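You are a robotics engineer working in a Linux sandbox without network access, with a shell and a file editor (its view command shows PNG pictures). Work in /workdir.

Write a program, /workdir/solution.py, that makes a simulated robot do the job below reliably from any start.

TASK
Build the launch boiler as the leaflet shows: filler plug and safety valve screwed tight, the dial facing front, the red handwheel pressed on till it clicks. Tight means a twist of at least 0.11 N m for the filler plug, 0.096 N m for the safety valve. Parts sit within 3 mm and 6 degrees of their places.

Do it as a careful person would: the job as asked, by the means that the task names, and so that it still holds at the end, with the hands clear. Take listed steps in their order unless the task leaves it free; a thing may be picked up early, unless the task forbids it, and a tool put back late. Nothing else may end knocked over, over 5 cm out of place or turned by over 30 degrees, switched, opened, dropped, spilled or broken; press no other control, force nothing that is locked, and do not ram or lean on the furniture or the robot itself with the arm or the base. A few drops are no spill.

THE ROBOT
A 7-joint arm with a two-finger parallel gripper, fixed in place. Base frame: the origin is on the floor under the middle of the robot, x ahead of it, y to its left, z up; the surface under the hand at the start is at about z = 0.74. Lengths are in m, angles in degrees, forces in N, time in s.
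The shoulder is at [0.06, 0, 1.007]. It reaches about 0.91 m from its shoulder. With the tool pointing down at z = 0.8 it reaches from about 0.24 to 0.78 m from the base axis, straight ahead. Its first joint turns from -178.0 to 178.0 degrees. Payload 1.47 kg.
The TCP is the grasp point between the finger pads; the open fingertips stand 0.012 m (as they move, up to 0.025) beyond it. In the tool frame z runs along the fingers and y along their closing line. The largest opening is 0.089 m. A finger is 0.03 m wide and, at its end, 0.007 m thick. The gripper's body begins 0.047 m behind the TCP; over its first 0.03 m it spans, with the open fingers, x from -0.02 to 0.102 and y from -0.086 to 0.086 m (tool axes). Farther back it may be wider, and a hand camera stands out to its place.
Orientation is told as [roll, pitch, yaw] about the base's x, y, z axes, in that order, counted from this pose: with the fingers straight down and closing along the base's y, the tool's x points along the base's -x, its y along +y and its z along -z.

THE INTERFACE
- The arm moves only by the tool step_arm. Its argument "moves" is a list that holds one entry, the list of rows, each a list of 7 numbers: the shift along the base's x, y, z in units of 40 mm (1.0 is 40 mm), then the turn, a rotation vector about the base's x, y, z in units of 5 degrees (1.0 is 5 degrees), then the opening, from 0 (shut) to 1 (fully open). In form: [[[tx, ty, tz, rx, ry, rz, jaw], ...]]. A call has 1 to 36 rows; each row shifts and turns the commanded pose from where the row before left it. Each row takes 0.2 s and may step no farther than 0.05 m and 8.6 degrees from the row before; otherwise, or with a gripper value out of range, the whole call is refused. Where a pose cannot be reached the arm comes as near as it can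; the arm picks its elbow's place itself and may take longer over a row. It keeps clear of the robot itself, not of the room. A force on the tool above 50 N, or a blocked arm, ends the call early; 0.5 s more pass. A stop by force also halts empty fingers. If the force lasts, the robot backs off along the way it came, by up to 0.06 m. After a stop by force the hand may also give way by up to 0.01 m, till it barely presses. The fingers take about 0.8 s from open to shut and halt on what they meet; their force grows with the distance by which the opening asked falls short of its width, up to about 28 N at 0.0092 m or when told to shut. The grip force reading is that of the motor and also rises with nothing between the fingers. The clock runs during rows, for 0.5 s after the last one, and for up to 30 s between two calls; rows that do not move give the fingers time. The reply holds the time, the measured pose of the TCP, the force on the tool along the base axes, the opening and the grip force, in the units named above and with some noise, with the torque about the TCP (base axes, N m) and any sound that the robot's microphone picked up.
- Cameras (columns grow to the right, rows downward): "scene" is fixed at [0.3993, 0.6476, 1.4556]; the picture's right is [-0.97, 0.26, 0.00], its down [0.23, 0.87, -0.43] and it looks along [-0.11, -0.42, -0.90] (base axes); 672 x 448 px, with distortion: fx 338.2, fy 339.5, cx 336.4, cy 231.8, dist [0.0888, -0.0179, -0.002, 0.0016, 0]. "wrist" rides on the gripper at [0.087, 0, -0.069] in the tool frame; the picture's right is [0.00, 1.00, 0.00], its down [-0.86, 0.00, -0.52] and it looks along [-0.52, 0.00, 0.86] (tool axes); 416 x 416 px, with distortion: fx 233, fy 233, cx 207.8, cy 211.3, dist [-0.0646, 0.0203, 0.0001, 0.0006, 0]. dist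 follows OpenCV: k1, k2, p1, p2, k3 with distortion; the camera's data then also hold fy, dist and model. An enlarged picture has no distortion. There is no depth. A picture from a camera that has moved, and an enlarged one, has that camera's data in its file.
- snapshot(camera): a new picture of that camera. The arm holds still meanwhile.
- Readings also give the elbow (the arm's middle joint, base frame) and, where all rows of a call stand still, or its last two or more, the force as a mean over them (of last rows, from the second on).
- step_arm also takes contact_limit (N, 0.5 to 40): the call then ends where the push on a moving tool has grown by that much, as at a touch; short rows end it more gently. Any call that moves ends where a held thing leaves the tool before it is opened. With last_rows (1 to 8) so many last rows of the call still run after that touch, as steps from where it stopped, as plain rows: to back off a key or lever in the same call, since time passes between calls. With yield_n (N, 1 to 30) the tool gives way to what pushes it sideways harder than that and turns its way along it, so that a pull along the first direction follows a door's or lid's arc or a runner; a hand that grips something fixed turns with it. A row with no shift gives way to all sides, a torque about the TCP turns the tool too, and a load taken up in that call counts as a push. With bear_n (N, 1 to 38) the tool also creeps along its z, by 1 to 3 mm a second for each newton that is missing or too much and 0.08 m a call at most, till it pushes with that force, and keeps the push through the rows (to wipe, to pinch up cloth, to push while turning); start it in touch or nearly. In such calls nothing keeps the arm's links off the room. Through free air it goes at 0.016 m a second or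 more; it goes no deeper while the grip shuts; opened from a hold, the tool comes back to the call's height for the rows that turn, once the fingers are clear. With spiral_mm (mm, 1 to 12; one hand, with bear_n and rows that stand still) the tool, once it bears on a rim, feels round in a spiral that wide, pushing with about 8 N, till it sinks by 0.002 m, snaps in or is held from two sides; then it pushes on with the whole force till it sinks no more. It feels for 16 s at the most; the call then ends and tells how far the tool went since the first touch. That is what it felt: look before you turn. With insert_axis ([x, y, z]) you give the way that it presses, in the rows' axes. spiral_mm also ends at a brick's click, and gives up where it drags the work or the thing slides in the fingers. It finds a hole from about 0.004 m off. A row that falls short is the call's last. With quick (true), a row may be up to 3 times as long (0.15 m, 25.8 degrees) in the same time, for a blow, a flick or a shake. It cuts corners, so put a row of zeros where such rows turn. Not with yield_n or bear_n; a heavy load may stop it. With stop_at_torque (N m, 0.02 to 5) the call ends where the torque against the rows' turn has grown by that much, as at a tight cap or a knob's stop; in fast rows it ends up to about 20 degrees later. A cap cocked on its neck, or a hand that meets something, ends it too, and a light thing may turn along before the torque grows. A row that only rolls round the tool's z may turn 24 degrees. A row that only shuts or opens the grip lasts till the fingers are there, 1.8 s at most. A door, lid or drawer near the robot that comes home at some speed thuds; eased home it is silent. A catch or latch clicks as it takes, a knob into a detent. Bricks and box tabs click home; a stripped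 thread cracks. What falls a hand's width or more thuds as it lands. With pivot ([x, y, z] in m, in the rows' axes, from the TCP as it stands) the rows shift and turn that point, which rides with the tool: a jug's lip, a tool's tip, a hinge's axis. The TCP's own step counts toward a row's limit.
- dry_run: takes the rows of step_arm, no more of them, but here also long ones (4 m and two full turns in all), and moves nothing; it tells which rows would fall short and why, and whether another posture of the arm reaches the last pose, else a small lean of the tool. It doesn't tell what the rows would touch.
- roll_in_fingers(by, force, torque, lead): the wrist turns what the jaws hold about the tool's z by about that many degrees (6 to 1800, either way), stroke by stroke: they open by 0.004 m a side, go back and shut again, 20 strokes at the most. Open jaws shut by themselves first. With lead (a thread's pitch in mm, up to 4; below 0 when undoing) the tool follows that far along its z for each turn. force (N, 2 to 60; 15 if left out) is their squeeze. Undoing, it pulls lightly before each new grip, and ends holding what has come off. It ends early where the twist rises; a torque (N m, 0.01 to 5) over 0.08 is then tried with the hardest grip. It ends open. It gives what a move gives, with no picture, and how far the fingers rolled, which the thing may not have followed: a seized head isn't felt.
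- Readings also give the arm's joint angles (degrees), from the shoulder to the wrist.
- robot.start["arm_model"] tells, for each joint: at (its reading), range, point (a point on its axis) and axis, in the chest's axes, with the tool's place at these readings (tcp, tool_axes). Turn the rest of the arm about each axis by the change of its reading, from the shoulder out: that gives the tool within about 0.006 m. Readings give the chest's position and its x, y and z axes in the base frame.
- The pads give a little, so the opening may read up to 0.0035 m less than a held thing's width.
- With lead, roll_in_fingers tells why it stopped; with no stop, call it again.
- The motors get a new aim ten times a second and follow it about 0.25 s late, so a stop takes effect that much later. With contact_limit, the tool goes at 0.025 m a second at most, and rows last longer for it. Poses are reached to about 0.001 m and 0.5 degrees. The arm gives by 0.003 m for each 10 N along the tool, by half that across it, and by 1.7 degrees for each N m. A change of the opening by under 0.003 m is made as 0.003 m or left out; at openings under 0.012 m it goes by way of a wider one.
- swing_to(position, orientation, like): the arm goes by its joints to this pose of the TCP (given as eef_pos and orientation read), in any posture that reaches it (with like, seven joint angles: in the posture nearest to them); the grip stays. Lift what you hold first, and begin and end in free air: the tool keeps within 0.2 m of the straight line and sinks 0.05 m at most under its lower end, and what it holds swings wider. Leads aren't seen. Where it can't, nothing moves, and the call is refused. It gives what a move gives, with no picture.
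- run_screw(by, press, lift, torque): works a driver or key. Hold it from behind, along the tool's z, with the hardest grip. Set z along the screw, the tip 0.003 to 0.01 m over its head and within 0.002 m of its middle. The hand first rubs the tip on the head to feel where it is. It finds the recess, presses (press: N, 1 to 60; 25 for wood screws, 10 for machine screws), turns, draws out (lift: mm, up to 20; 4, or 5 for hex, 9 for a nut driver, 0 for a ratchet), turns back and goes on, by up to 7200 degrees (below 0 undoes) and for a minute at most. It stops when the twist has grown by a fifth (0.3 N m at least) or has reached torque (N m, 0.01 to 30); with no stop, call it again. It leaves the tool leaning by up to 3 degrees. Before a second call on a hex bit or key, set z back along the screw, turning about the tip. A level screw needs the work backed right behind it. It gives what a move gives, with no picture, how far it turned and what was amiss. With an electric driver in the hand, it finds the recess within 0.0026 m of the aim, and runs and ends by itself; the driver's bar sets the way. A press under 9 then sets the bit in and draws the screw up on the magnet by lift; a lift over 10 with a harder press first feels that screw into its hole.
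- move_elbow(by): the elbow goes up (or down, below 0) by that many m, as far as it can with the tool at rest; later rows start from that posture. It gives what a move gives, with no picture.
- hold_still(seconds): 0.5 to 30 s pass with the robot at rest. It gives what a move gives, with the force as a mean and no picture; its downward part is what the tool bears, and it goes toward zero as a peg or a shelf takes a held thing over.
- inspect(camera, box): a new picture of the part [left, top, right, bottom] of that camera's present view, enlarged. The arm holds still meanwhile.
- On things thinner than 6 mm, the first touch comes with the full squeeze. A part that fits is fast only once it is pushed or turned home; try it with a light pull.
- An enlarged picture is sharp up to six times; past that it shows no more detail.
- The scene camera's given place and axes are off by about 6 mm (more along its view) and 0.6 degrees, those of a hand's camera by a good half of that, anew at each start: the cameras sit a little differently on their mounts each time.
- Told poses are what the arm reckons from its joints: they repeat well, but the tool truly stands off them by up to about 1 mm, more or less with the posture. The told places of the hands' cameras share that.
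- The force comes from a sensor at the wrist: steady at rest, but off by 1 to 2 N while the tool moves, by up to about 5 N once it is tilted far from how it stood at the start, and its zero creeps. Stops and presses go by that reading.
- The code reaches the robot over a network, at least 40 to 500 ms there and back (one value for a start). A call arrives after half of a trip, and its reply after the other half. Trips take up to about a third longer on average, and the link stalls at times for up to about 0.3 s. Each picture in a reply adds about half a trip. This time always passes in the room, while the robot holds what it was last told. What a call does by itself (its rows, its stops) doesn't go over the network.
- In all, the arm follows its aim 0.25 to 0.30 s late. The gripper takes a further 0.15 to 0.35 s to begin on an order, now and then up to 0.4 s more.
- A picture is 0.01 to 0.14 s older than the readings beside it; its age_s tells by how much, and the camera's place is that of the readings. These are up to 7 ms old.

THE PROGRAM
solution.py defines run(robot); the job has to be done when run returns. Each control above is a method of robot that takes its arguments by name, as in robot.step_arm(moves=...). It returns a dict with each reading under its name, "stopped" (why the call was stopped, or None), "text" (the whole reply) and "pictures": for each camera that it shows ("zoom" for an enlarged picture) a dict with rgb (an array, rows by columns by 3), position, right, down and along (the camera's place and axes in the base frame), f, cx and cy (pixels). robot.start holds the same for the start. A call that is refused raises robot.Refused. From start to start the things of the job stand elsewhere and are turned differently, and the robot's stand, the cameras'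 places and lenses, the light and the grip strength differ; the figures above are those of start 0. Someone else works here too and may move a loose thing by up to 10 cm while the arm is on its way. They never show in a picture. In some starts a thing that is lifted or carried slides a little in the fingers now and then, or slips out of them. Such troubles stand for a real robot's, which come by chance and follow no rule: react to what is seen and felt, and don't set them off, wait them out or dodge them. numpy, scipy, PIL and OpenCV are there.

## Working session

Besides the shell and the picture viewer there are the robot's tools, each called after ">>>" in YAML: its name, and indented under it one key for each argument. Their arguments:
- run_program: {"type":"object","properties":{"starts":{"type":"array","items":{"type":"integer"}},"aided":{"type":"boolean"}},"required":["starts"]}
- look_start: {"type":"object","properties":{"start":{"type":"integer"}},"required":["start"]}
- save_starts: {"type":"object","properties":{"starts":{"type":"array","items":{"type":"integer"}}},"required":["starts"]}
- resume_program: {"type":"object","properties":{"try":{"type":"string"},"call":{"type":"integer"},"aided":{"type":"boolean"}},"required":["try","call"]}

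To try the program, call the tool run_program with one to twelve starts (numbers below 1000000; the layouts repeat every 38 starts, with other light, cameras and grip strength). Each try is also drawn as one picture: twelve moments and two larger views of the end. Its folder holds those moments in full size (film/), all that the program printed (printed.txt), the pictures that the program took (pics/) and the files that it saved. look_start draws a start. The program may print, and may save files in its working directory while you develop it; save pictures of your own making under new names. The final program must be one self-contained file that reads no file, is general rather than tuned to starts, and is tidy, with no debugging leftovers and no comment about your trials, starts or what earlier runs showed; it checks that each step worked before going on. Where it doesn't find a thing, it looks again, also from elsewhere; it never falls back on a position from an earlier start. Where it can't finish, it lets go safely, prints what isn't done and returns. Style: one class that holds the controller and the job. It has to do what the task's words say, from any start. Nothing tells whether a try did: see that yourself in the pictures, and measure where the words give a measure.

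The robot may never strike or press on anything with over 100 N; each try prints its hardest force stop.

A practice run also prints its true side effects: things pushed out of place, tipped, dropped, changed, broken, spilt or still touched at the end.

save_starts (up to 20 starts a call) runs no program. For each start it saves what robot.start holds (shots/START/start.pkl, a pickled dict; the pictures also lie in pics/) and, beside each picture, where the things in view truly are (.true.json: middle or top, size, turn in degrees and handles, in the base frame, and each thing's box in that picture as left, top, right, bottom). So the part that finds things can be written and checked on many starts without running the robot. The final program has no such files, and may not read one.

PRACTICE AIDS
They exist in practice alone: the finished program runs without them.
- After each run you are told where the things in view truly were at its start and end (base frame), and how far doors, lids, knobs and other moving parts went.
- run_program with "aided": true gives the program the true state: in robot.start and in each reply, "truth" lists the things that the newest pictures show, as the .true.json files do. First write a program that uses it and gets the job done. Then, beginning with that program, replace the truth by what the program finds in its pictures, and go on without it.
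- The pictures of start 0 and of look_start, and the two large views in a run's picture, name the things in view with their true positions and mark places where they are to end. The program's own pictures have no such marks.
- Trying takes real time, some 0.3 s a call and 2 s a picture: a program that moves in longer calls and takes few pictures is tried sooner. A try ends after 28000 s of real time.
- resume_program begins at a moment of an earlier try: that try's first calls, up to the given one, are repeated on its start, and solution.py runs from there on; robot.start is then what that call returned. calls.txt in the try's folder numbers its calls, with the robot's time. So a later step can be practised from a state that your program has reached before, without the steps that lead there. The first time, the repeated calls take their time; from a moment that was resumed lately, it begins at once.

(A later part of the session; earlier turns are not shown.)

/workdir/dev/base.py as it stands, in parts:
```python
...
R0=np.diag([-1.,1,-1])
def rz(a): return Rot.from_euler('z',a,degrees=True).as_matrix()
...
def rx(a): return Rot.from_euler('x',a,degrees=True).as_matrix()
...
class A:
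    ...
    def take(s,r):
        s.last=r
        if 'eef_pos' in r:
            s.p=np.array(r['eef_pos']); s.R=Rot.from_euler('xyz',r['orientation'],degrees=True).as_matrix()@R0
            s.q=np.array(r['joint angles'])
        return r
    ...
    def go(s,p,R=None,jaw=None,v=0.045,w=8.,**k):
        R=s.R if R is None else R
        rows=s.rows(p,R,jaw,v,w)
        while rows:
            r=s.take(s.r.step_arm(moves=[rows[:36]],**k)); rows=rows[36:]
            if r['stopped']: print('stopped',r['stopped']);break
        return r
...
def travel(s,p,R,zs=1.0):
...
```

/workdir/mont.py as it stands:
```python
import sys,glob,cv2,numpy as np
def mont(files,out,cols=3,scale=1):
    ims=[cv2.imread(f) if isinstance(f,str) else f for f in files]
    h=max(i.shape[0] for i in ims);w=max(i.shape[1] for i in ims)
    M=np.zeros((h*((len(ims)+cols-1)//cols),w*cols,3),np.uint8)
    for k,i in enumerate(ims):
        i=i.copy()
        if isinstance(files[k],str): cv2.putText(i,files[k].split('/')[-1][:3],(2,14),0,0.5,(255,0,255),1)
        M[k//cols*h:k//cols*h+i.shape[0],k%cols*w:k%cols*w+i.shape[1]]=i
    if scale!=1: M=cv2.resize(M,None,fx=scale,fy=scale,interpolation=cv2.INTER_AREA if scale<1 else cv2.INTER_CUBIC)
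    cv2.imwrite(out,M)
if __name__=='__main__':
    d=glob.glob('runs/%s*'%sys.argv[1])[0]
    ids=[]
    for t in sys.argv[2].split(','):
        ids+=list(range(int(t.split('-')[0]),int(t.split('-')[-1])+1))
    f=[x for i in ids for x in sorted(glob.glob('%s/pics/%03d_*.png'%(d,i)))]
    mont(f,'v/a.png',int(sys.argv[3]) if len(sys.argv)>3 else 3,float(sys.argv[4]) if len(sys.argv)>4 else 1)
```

>>> run_program:
  starts: [23]
  aided: true

```text
start 23: the program ran to its end; ended at 145 s after 103 calls; force stops 0; side effects: none; picture: runs/007_start23/film.png
truly, at the start (base frame, m): spirit burner middle [0.124, 0.389, 0.764], turned 127.0 degrees; ceramic wick middle [0.153, 0.607, 0.76], turned -15.0 degrees; black boiler saddle middle [0.289, 0.536, 0.781], turned -45.0 degrees; pierced side shield middle [0.127, 0.495, 0.777], turned -45.0 degrees; ceramic wick middle [0.264, 0.651, 0.76], turned -155.0 degrees; black boiler saddle middle [0.247, 0.577, 0.781], turned -45.0 degrees; pierced side shield middle [0.164, 0.532, 0.777], turned -45.0 degrees; copper boiler barrel middle [0.3, 0.261, 0.793], turned -45.0 degrees; brass steam dome middle [0.508, -0.023, 0.773], turned 156.0 degrees; pressure dial middle [0.568, 0.168, 0.778], turned -45.0 degrees; black funnel middle [0.503, 0.409, 0.792], turned -126.0 degrees; copper funnel top middle [0.443, 0.196, 0.762], turned -107.0 degrees; oil separator middle [0.203, 0.627, 0.783], turned -45.0 degrees; black separator top middle [0.607, 0.293, 0.765], turned 125.0 degrees; copper exhaust bend middle [0.465, 0.069, 0.777], turned -45.0 degrees; filler plug middle [0.523, 0.212, 0.765], turned -45.0 degrees
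truly, at the end (base frame, m): spirit burner middle [0.124, 0.389, 0.764], turned 127.0 degrees; ceramic wick middle [0.153, 0.607, 0.76], turned -15.0 degrees; black boiler saddle middle [0.289, 0.536, 0.781], turned -45.0 degrees; pierced side shield middle [0.127, 0.495, 0.777], turned -45.0 degrees; ceramic wick middle [0.264, 0.651, 0.76], turned -155.0 degrees; black boiler saddle middle [0.247, 0.577, 0.781], turned -45.0 degrees; pierced side shield middle [0.164, 0.532, 0.777], turned -45.0 degrees; copper boiler barrel middle [0.3, 0.261, 0.793], turned -45.0 degrees; brass steam dome middle [0.508, -0.023, 0.773], turned 156.0 degrees; pressure dial middle [0.568, 0.168, 0.778], turned -45.0 degrees; black funnel middle [0.503, 0.409, 0.792], turned -126.0 degrees; copper funnel top middle [0.443, 0.196, 0.762], turned -107.0 degrees; oil separator middle [0.203, 0.627, 0.783], turned -45.0 degrees; black separator top middle [0.607, 0.293, 0.765], turned 125.0 degrees; copper exhaust bend middle [0.465, 0.069, 0.777], turned -45.0 degrees; filler plug middle [0.523, 0.212, 0.765], turned -45.0 degrees
[0.5183 0.1398 0.9125] [0.5187, 0.1405, 0.9125] [0.1, 20.9, -134.9] [80.3, -10.6, -65.8, 138.2, 2.3, 28.2, -33.6]
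['black boiler saddle', 'black funnel', 'black separator top', 'brass steam dome', 'ceramic wick', 'copper boiler barrel', 'copper exhaust bend', 'copper funnel top', 'filler plug', 'oil separator', 'pierced side shield', 'pressure dial', 'spirit burner']
[0.5084 0.13   0.9109] [0.5091, 0.1305, 0.9107] [0.2, 25.7, -135.3] [75.8, -16.7, -63.6, 144.3, -2.5, 21.5, -32.2]
off [-0.0003 -0.0022 -0.0003] [ 30.5 -15.7 -29.6 150.8  22.7  30.6 107.6] [  4. -13.  -2. 150.  35.  34.  99.]
[0.4611 0.0548 0.8892] [0.4605, 0.0546, 0.8891] [0.1, -24.5, 54.9] [31.0, -15.8, -29.9, 151.0, 23.9, 30.3, 106.7]
[0.4459 0.2282 0.8892] [0.4459, 0.2274, 0.8889] [0.3, -23.9, -44.8] [60.2, 0.9, -20.3, 132.0, -31.8, 49.1, -73.8]
[0.1773 0.4918 0.9308] [0.178, 0.4908, 0.93] [0.0, 26.3, -135.2] [72.6, -2.5, 7.2, 133.8, -29.9, 30.0, 58.7]
[0.1222 0.406  0.9179] [0.1224, 0.4068, 0.9185] [0.0, -19.1, 55.3] [99.9, -18.2, -15.9, 148.7, -25.2, 34.4, -132.1]
[0.2917 0.4108 0.9064] [0.2909, 0.4111, 0.9062] [0.3, -23.8, 135.2] [62.7, 3.4, -11.5, 125.9, 31.2, 52.8, 76.5]
[0.3826 0.3436 0.9109] [0.3823, 0.3437, 0.9114] [0.2, 26.0, -135.2] [58.7, -8.5, -12.5, 146.6, -9.3, 15.9, 9.5]
[0.4464 0.3169 0.899 ] [0.4465, 0.3173, 0.8984] [-0.3, -9.0, 135.2] [52.9, 11.4, -17.9, 115.3, 15.0, 56.1, 71.5]
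[0.3559 0.4074 0.899 ] [0.3553, 0.4075, 0.8994] [0.2, -9.2, -44.8] [57.7, 11.8, -0.2, 113.9, -10.8, 56.7, -71.5]
[0.2815 0.2425 0.9459] [0.2813, 0.2422, 0.9457] [-0.1, 26.2, -135.4] [45.6, -48.1, 3.1, 168.8, 1.5, 33.2, 2.5]
[0.2502 0.1899 0.9208] [0.2501, 0.1897, 0.9208] [0.3, -19.1, 54.7] [12.0, -66.4, 30.9, 171.2, 43.1, 59.7, 136.5]
[0.3635 0.1975 0.942 ] [0.3636, 0.1974, 0.9413] [-0.1, -14.1, 135.0] [13.5, -15.9, 11.1, 137.1, 17.9, 64.6, 60.5]
```

```bash
cd /workdir; ls runs/007_start23; python3 -c "
import pickle
from mont import *
log,seen=pickle.load(open('runs/007_start23/log.pkl','rb'))
print([(i,l[0][-6:]) for i,l in enumerate(log) if l[2] is not None])
mont([l[2]['rgb'][...,::-1] for l in log[0:3]]+[l[2]['rgb'][...,::-1] for l in log[3:27] if l[2] is not None and l[0]!='full'],'v/a.png',6,0.8)
"
```

```text
calls.txt
film
film.png
log.pkl
pics
printed.txt
solution.py
[(0, 'full'), (1, 'pt'), (2, 'pt'), (3, 'full'), (4, 'm dome'), (5, 'e dial'), (6, 'el top'), (7, 'or top'), (8, 't bend'), (9, 'r plug'), (10, 'funnel'), (11, 'full'), (12, 'm dome'), (13, 'e dial'), (14, 'el top'), (15, 'or top'), (16, 't bend'), (17, 'r plug'), (18, 'funnel'), (19, 'full'), (20, 'm dome'), (21, 'e dial'), (22, 'el top'), (23, 'or top'), (24, 't bend'), (25, 'r plug'), (27, 'full'), (28, 'burner'), (29, 'saddle'), (30, 'shield'), (31, 'c wick'), (32, 'arator'), (33, 'full'), (34, 'burner'), (35, 'saddle'), (36, 'shield'), (37, 'c wick'), (38, 'arator'), (39, 'full'), (40, 'burner'), (41, 'saddle'), (42, 'shield'), (43, 'c wick'), (44, 'arator'), (45, 'full'), (46, 'pt'), (47, 'pt'), (48, 'pt'), (49, 'pt'), (50, 'full'), (51, 'pt'), (52, 'pt'), (53, 'pt'), (54, 'pt'), (55, 'full'), (56, 'pt'), (57, 'pt'), (58, 'pt'), (59, 'pt'), (60, 'full'), (61, 'pt'), (62, 'pt'), (63, 'pt'),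 (64, 'pt'), (65, 'full'), (66, 'pt'), (67, 'pt'), (68, 'pt'), (69, 'pt'), (70, 'full'), (71, 'pt'), (72, 'pt'), (73, 'pt'), (74, 'pt')]
```

View /workdir/v/a.png

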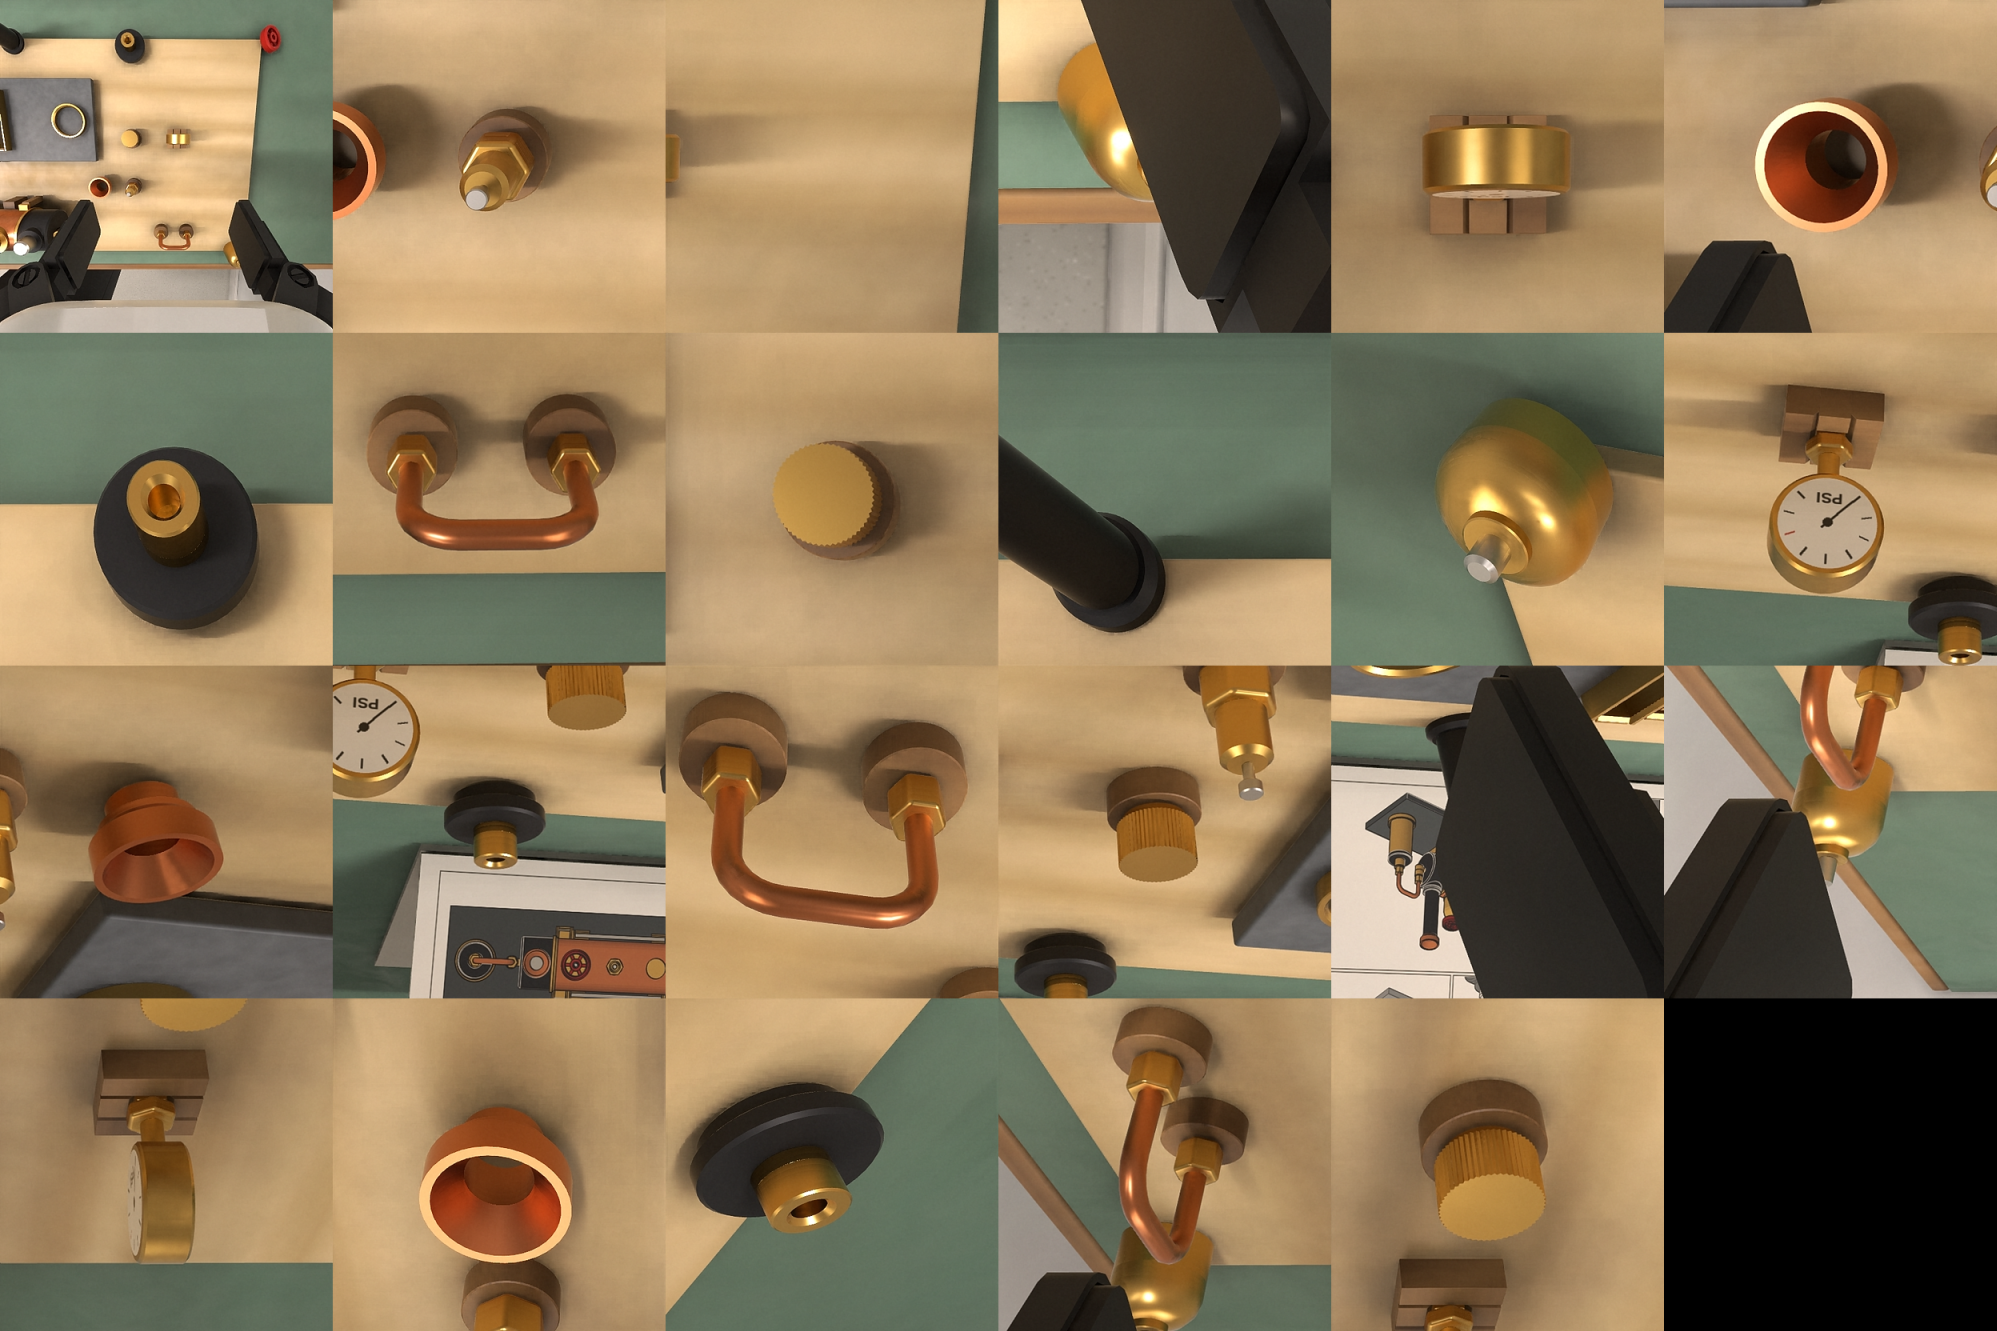

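```bash
cd /workdir; python3 -c "
import pickle
from mont import *
log,seen=pickle.load(open('runs/007_start23/log.pkl','rb'))
mont([log[i][2]['rgb'][...,::-1] for i in (27,28,29,30,32,33,34,35,36,38,39,40,41,42,43,45,46,47,51,52)],'v/a.png',5,0.8)
"
```

```text
(no output)
```

View /workdir/v/a.png

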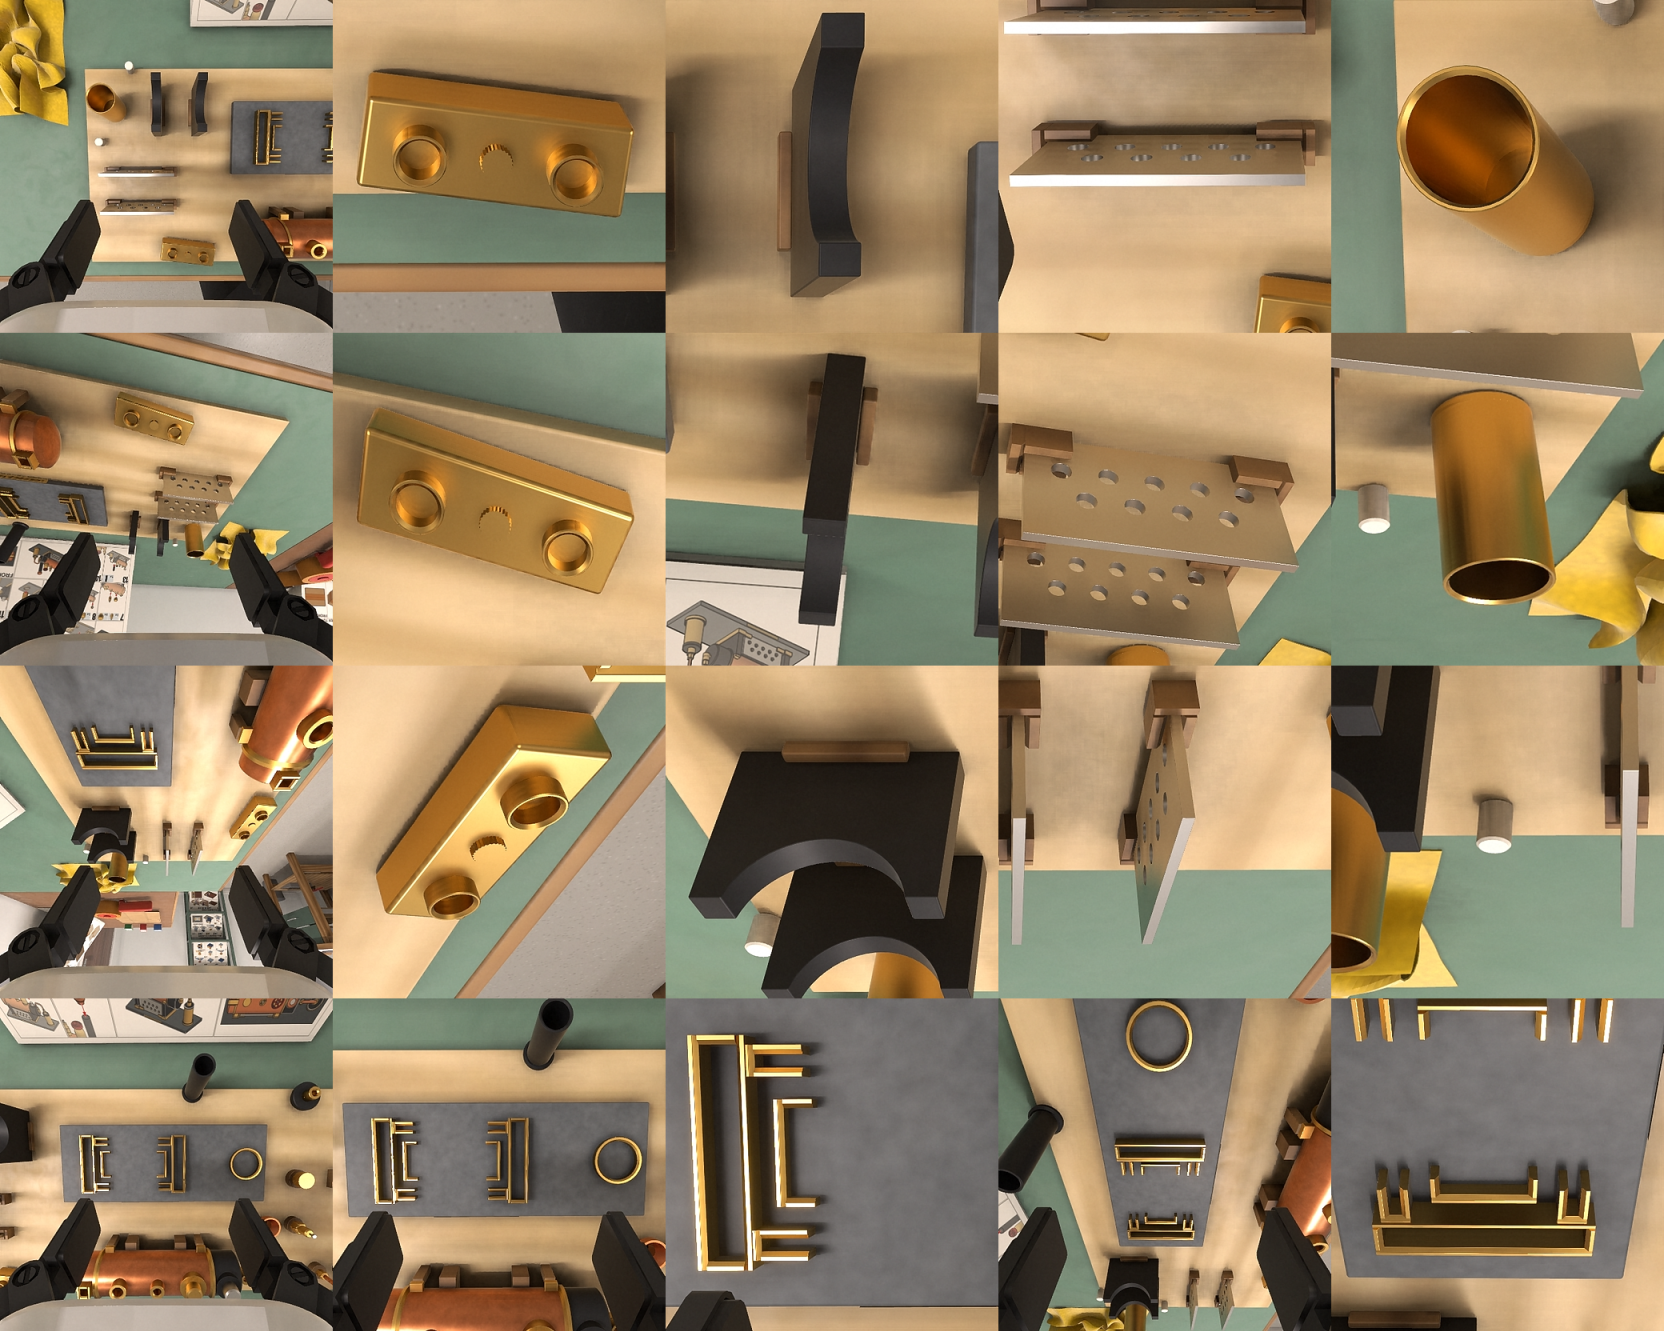

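```bash
cd /workdir; cat > dev/e3.py <<'E'
def run(robot):
    a=A(robot); t0=time.time()
    T=robot.start['truth']
    b=[x for x in T if x['name']=='copper boiler barrel'][0]
    B=rz(b['yaw']); O=np.array([b['centre'][0],b['centre'][1],0.752])
    W=lambda x,y,z=0: O+B@np.array([x,y,z])/1e3
    Y=b['yaw']; log=[]
    def step(rows,**k):
        p=a.p; r=a.take(robot.step_arm(moves=[[list(map(float,x)) for x in rows]],**k))
        print('d',np.round((a.p-p)*1e3,1),r['orientation'],r['wrist_force'],r['width'],r['grasp_force'],r['time'],r['stopped']); return r
    R=rz(Y)@R0
    a.travel(W(-160,40,60),R,0.95); print(a.p,W(-160,40,60))
    for d in ([0,0,0],[0,0,0],[.3,0,0],[.3,0,0],[.3,0,0],[-.3,0,0],[-.3,0,0],[0,1,0],[0,-1,0],[0,0,0]):
        step([list(np.array(d)/40)+[0,0,0,1]])
    step([[0,0,0,0,0,0,1]]*4)
    sc=robot.start['pictures']['scene']
    def scene(P,h):
        x=np.array([sc['right'],sc['down'],sc['along']])@(P-sc['position']); u=x[:2]/x[2]*sc['f']+[sc['cx'],sc['cy']]
        h=h/x[2]*sc['f']
        log.append(('scene',a.last,robot.inspect(camera='scene',box=[int(u[0]-1.5*h),int(u[1]-h),int(u[0]+1.5*h),int(u[1]+h)])['pictures']['zoom']))
    for j in (1,0.75,0.5,0.3,0.15,0):
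        a.go(W(-160,40,35),R,jaw=j); step([[0,0,0,0,0,0,j]]*3)
        log.append(('fing',a.last,robot.inspect(camera='wrist',box=[0,0,416,416])['pictures']['zoom']))
        r=step([[0,0,-0.05,0,0,0,j]]*16,contact_limit=3); print('TIP',j,r['width'],round((a.p[2]-0.752)*1e3,1))
        step([[0,0,0,0,0,0,j]]*2)
    print(r['text'])
    for j,yaw in ((1,0),(0.3,0),(0.3,-90),(0.3,-180)):
        a.jaw=j; a.travel(W(-100,100,130),rz(Y+yaw)@rx(0)@R0,0.9); scene(a.p+[0,0,0.07],0.13)
    pickle.dump(log,open('log.pkl','wb')); print(time.time()-t0)
E
cat dev/base.py dev/e3.py > solution.py
```

```text
(no output)
```

>>> run_program:
  starts: [4]
  aided: true

```text
start 4: the program ran to its end; ended at 62 s after 50 calls; force stops 0; side effects: none; picture: runs/008_start4/film.png
truly, at the start (base frame, m): spirit burner middle [0.25, 0.39, 0.764], turned -31.0 degrees; ceramic wick middle [0.301, 0.336, 0.76], turned 132.0 degrees; black boiler saddle middle [0.43, 0.536, 0.781], turned -45.0 degrees; pierced side shield middle [0.269, 0.495, 0.777], turned -45.0 degrees; ceramic wick middle [0.372, 0.395, 0.76], turned -34.0 degrees; black boiler saddle middle [0.389, 0.577, 0.781], turned -45.0 degrees; pierced side shield middle [0.305, 0.532, 0.777], turned -45.0 degrees; copper boiler barrel middle [0.442, 0.261, 0.793], turned -45.0 degrees; brass steam dome middle [0.851, 0.097, 0.754], turned 42.0 degrees; pressure dial middle [0.709, 0.168, 0.778], turned -45.0 degrees; black funnel middle [0.628, 0.429, 0.792], turned -168.0 degrees; copper funnel top middle [0.71, 0.384, 0.752], turned 130.0 degrees; oil separator middle [0.361, 0.638, 0.783], turned 82.0 degrees; black separator top middle [0.783, 0.261, 0.765], turned 114.0 degrees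; copper exhaust bend middle [0.606, 0.069, 0.777], turned -45.0 degrees; filler plug middle [0.665, 0.212, 0.765], turned -45.0 degrees
truly, at the end (base frame, m): spirit burner middle [0.25, 0.39, 0.764], turned -31.0 degrees; ceramic wick middle [0.301, 0.336, 0.76], turned 132.0 degrees; black boiler saddle middle [0.43, 0.536, 0.781], turned -45.0 degrees; pierced side shield middle [0.269, 0.495, 0.777], turned -45.0 degrees; ceramic wick middle [0.374, 0.388, 0.76], turned 0.0 degrees; black boiler saddle middle [0.389, 0.577, 0.781], turned -45.0 degrees; pierced side shield middle [0.305, 0.532, 0.777], turned -45.0 degrees; copper boiler barrel middle [0.442, 0.261, 0.793], turned -45.0 degrees; brass steam dome middle [0.851, 0.097, 0.754], turned 42.0 degrees; pressure dial middle [0.709, 0.168, 0.778], turned -45.0 degrees; black funnel middle [0.628, 0.429, 0.792], turned -168.0 degrees; oil separator middle [0.361, 0.638, 0.783], turned 82.0 degrees; copper exhaust bend middle [0.606, 0.069, 0.777], turned -45.0 degrees; filler plug middle [0.665, 0.212, 0.765], turned -45.0 degrees; safety valve middle [0.611, 0.185, 0.76], turned 63.0 degrees; red handwheel middle [0.754, 0.122, 0.757], turned -45.0 degrees
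5.0] [-0.1, 0.0, -0.3] 0.0667 0.0 21.3 None
d [  0.2   0.  -15.5] [-0.1, 0.1, -45.1] [-0.2, -0.2, 0.5] 0.0667 0.1 24.0 stopped in row 10: the force on the tool changed by as much as was asked; the commanded pose now lies on the row's line, as far along as the tool got
TIP 0.75 0.0667 19.5
d [0.1 0.1 0. ] [-0.1, 0.2, -45.1] [-0.2, -0.1, 0.1] 0.0667 0.1 25.0 None
d [ 0.   0.  -0.1] [0.3, -0.2, -45.1] [0.2, 0.1, -0.2] 0.0449 0.0 27.6 None
d [  0.4   0.8 -10.8] [0.2, -0.2, -45.1] [-0.2, -0.2, 0.9] 0.0449 0.1 29.9 stopped in row 8: the force on the tool changed by as much as was asked; the commanded pose now lies on the row's line, as far along as the tool got
TIP 0.5 0.0449 23.7
d [0.  0.1 0. ] [0.2, -0.2, -45.0] [-0.2, 0.0, 0.5] 0.0449 0.3 30.9 None
d [ 0.   0.  -0.1] [-0.1, 0.2, -45.1] [-0.1, 0.1, -0.1] 0.0269 0.0 33.4 None
d [  0.2   0.4 -10. ] [-0.1, 0.1, -45.1] [-0.2, 0.0, 0.3] 0.0269 0.1 35.5 stopped in row 7: the force on the tool changed by as much as was asked; the commanded pose now lies on the row's line, as far along as the tool got
TIP 0.3 0.0269 25.0
d [0. 0. 0.] [-0.1, 0.1, -45.1] [0.0, 0.1, 0.1] 0.0269 0.0 36.5 None
d [ 0.   0.  -0.1] [-0.1, 0.1, -45.1] [-0.1, 0.1, -0.2] 0.0127 0.1 39.0 None
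d [-0.1  0.5 -9.9] [0.0, 0.0, -44.9] [0.2, 0.3, 0.2] 0.0127 0.1 41.0 stopped in row 7: the force on the tool changed by as much as was asked; the commanded pose now lies on the row's line, as far along as the tool got
TIP 0.15 0.0127 25.0
d [ 0.  -0.1  0. ] [0.0, 0.0, -44.9] [0.1, 0.4, 0.0] 0.0127 0.0 42.0 None
d [ 0.  -0.1  0. ] [-0.1, 0.0, -44.9] [0.0, 0.1, -0.2] 0.0 22.9 44.6 None
d [  0.1   0.2 -10.5] [-0.1, 0.0, -44.9] [0.0, 0.2, 0.4] 0.0 22.7 46.8 stopped in row 8: the force on the tool changed by as much as was asked; the commanded pose now lies on the row's line, as far along as the tool got
TIP 0 0.0 24.4
d [0.1 0.  0. ] [-0.1, 0.0, -44.9] [0.0, 0.2, 0.1] 0.0 22.6 47.8 None
time: 46.8
eef_pos: [0.3578, 0.4024, 0.7764]
orientation: [-0.1, 0.0, -44.9]
wrist_force: [0.0, 0.2, 0.4]
ft_torque: [-0.05, 0.02, 0.0]
width: 0.0
grasp_force: 22.7
joint angles: [48.9, 23.0, 4.7, 121.4, -3.1, 35.8, -79.4]
elbow: [0.164, 0.125, 1.256]
joints allow a turn about the tool's z of: [300.0, -130.0]
chest position: [-0.0001, -0.0001, 1.0072]
chest axes: [[1.0, 0.0, 0.0], [0.0, 1.0, 0.0], [0.0, 0.0, 1.0]]
stopped in row 8: the force on the tool changed by as much as was asked; the commanded pose now lies on the row's line, as far along as the tool got
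37.34979486465454
```

```bash
cd /workdir; head -17 runs/008_start4/printed.txt | cut -c1-130; python3 -c "
import pickle
from mont import *
log=pickle.load(open('runs/008_start4/log.pkl','rb'))
mont([l[2]['rgb'][...,::-1] for l in log[6:]],'v/a.png',2,1)
mont([l[2]['rgb'][200:,:,::-1] for l in log[:6]],'v/b.png',3,1)
"
```

```text
[0.3577 0.4028 0.812 ] [0.35714719 0.40242136 0.812     ]
d [0.  0.  0.4] [0.1, -0.2, -45.0] [0.1, 0.0, -0.3] 0.0888 0.1 4.9 None
d [0.1 0.1 0. ] [0.1, -0.2, -45.0] [0.0, 0.0, -0.2] 0.0888 0.0 5.7 None
d [-0.1  0.   0. ] [0.1, -0.2, -45.0] [0.0, 0.0, -0.4] 0.0888 0.1 6.5 None
d [0.1 0.  0. ] [0.1, -0.2, -45.0] [0.2, 0.1, -0.4] 0.0888 0.1 7.3 None
d [ 0.7 -0.2  0. ] [0.1, -0.2, -45.0] [0.1, 0.1, -0.5] 0.0888 0.0 8.1 None
d [-0.1  0.   0. ] [0.1, -0.2, -45.0] [0.1, -0.1, -0.4] 0.0888 0.0 8.9 None
d [-1.1  0.1  0.2] [0.1, -0.2, -45.0] [0.0, 0.1, -0.2] 0.0888 0.1 9.7 None
d [ 0.   1.  -0.1] [0.1, -0.2, -45.0] [-0.1, 0.1, -0.2] 0.0888 0.1 10.5 None
d [ 0.1 -1.   0.1] [0.1, -0.2, -45.0] [0.0, 0.1, -0.1] 0.0888 0.1 11.3 None
d [-0.1  0.1  0.1] [0.1, -0.2, -45.0] [-0.1, 0.0, -0.2] 0.0888 0.0 12.1 None
d [ 0.   0.  -0.1] [0.1, -0.2, -45.0] [-0.1, 0.1, -0.2] 0.0888 0.0 13.5 None
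d [-0.8 -0.1 -0.9] [-0.1, 0.2, -45.0] [0.0, 0.2, -0.3] 0.0888 0.0 15.5 None
d [  0.4   0.2 -10.8] [0.0, 0.1, -45.0] [-0.8, -0.4, 0.7] 0.0888 0.1 17.7 stopped in row 7: the force on the tool changed by as mu
TIP 1 0.0888 23.8
d [ 0.  -0.1  0.1] [-0.1, 0.2, -45.0] [-0.5, -0.3, 0.4] 0.0888 0.1 18.7 None
d [0.1 0.  0. ] [-0.1, 0.2, -45.0] [-0.1, 0.0, -0.3] 0.0667 0.0 21.3 None
```

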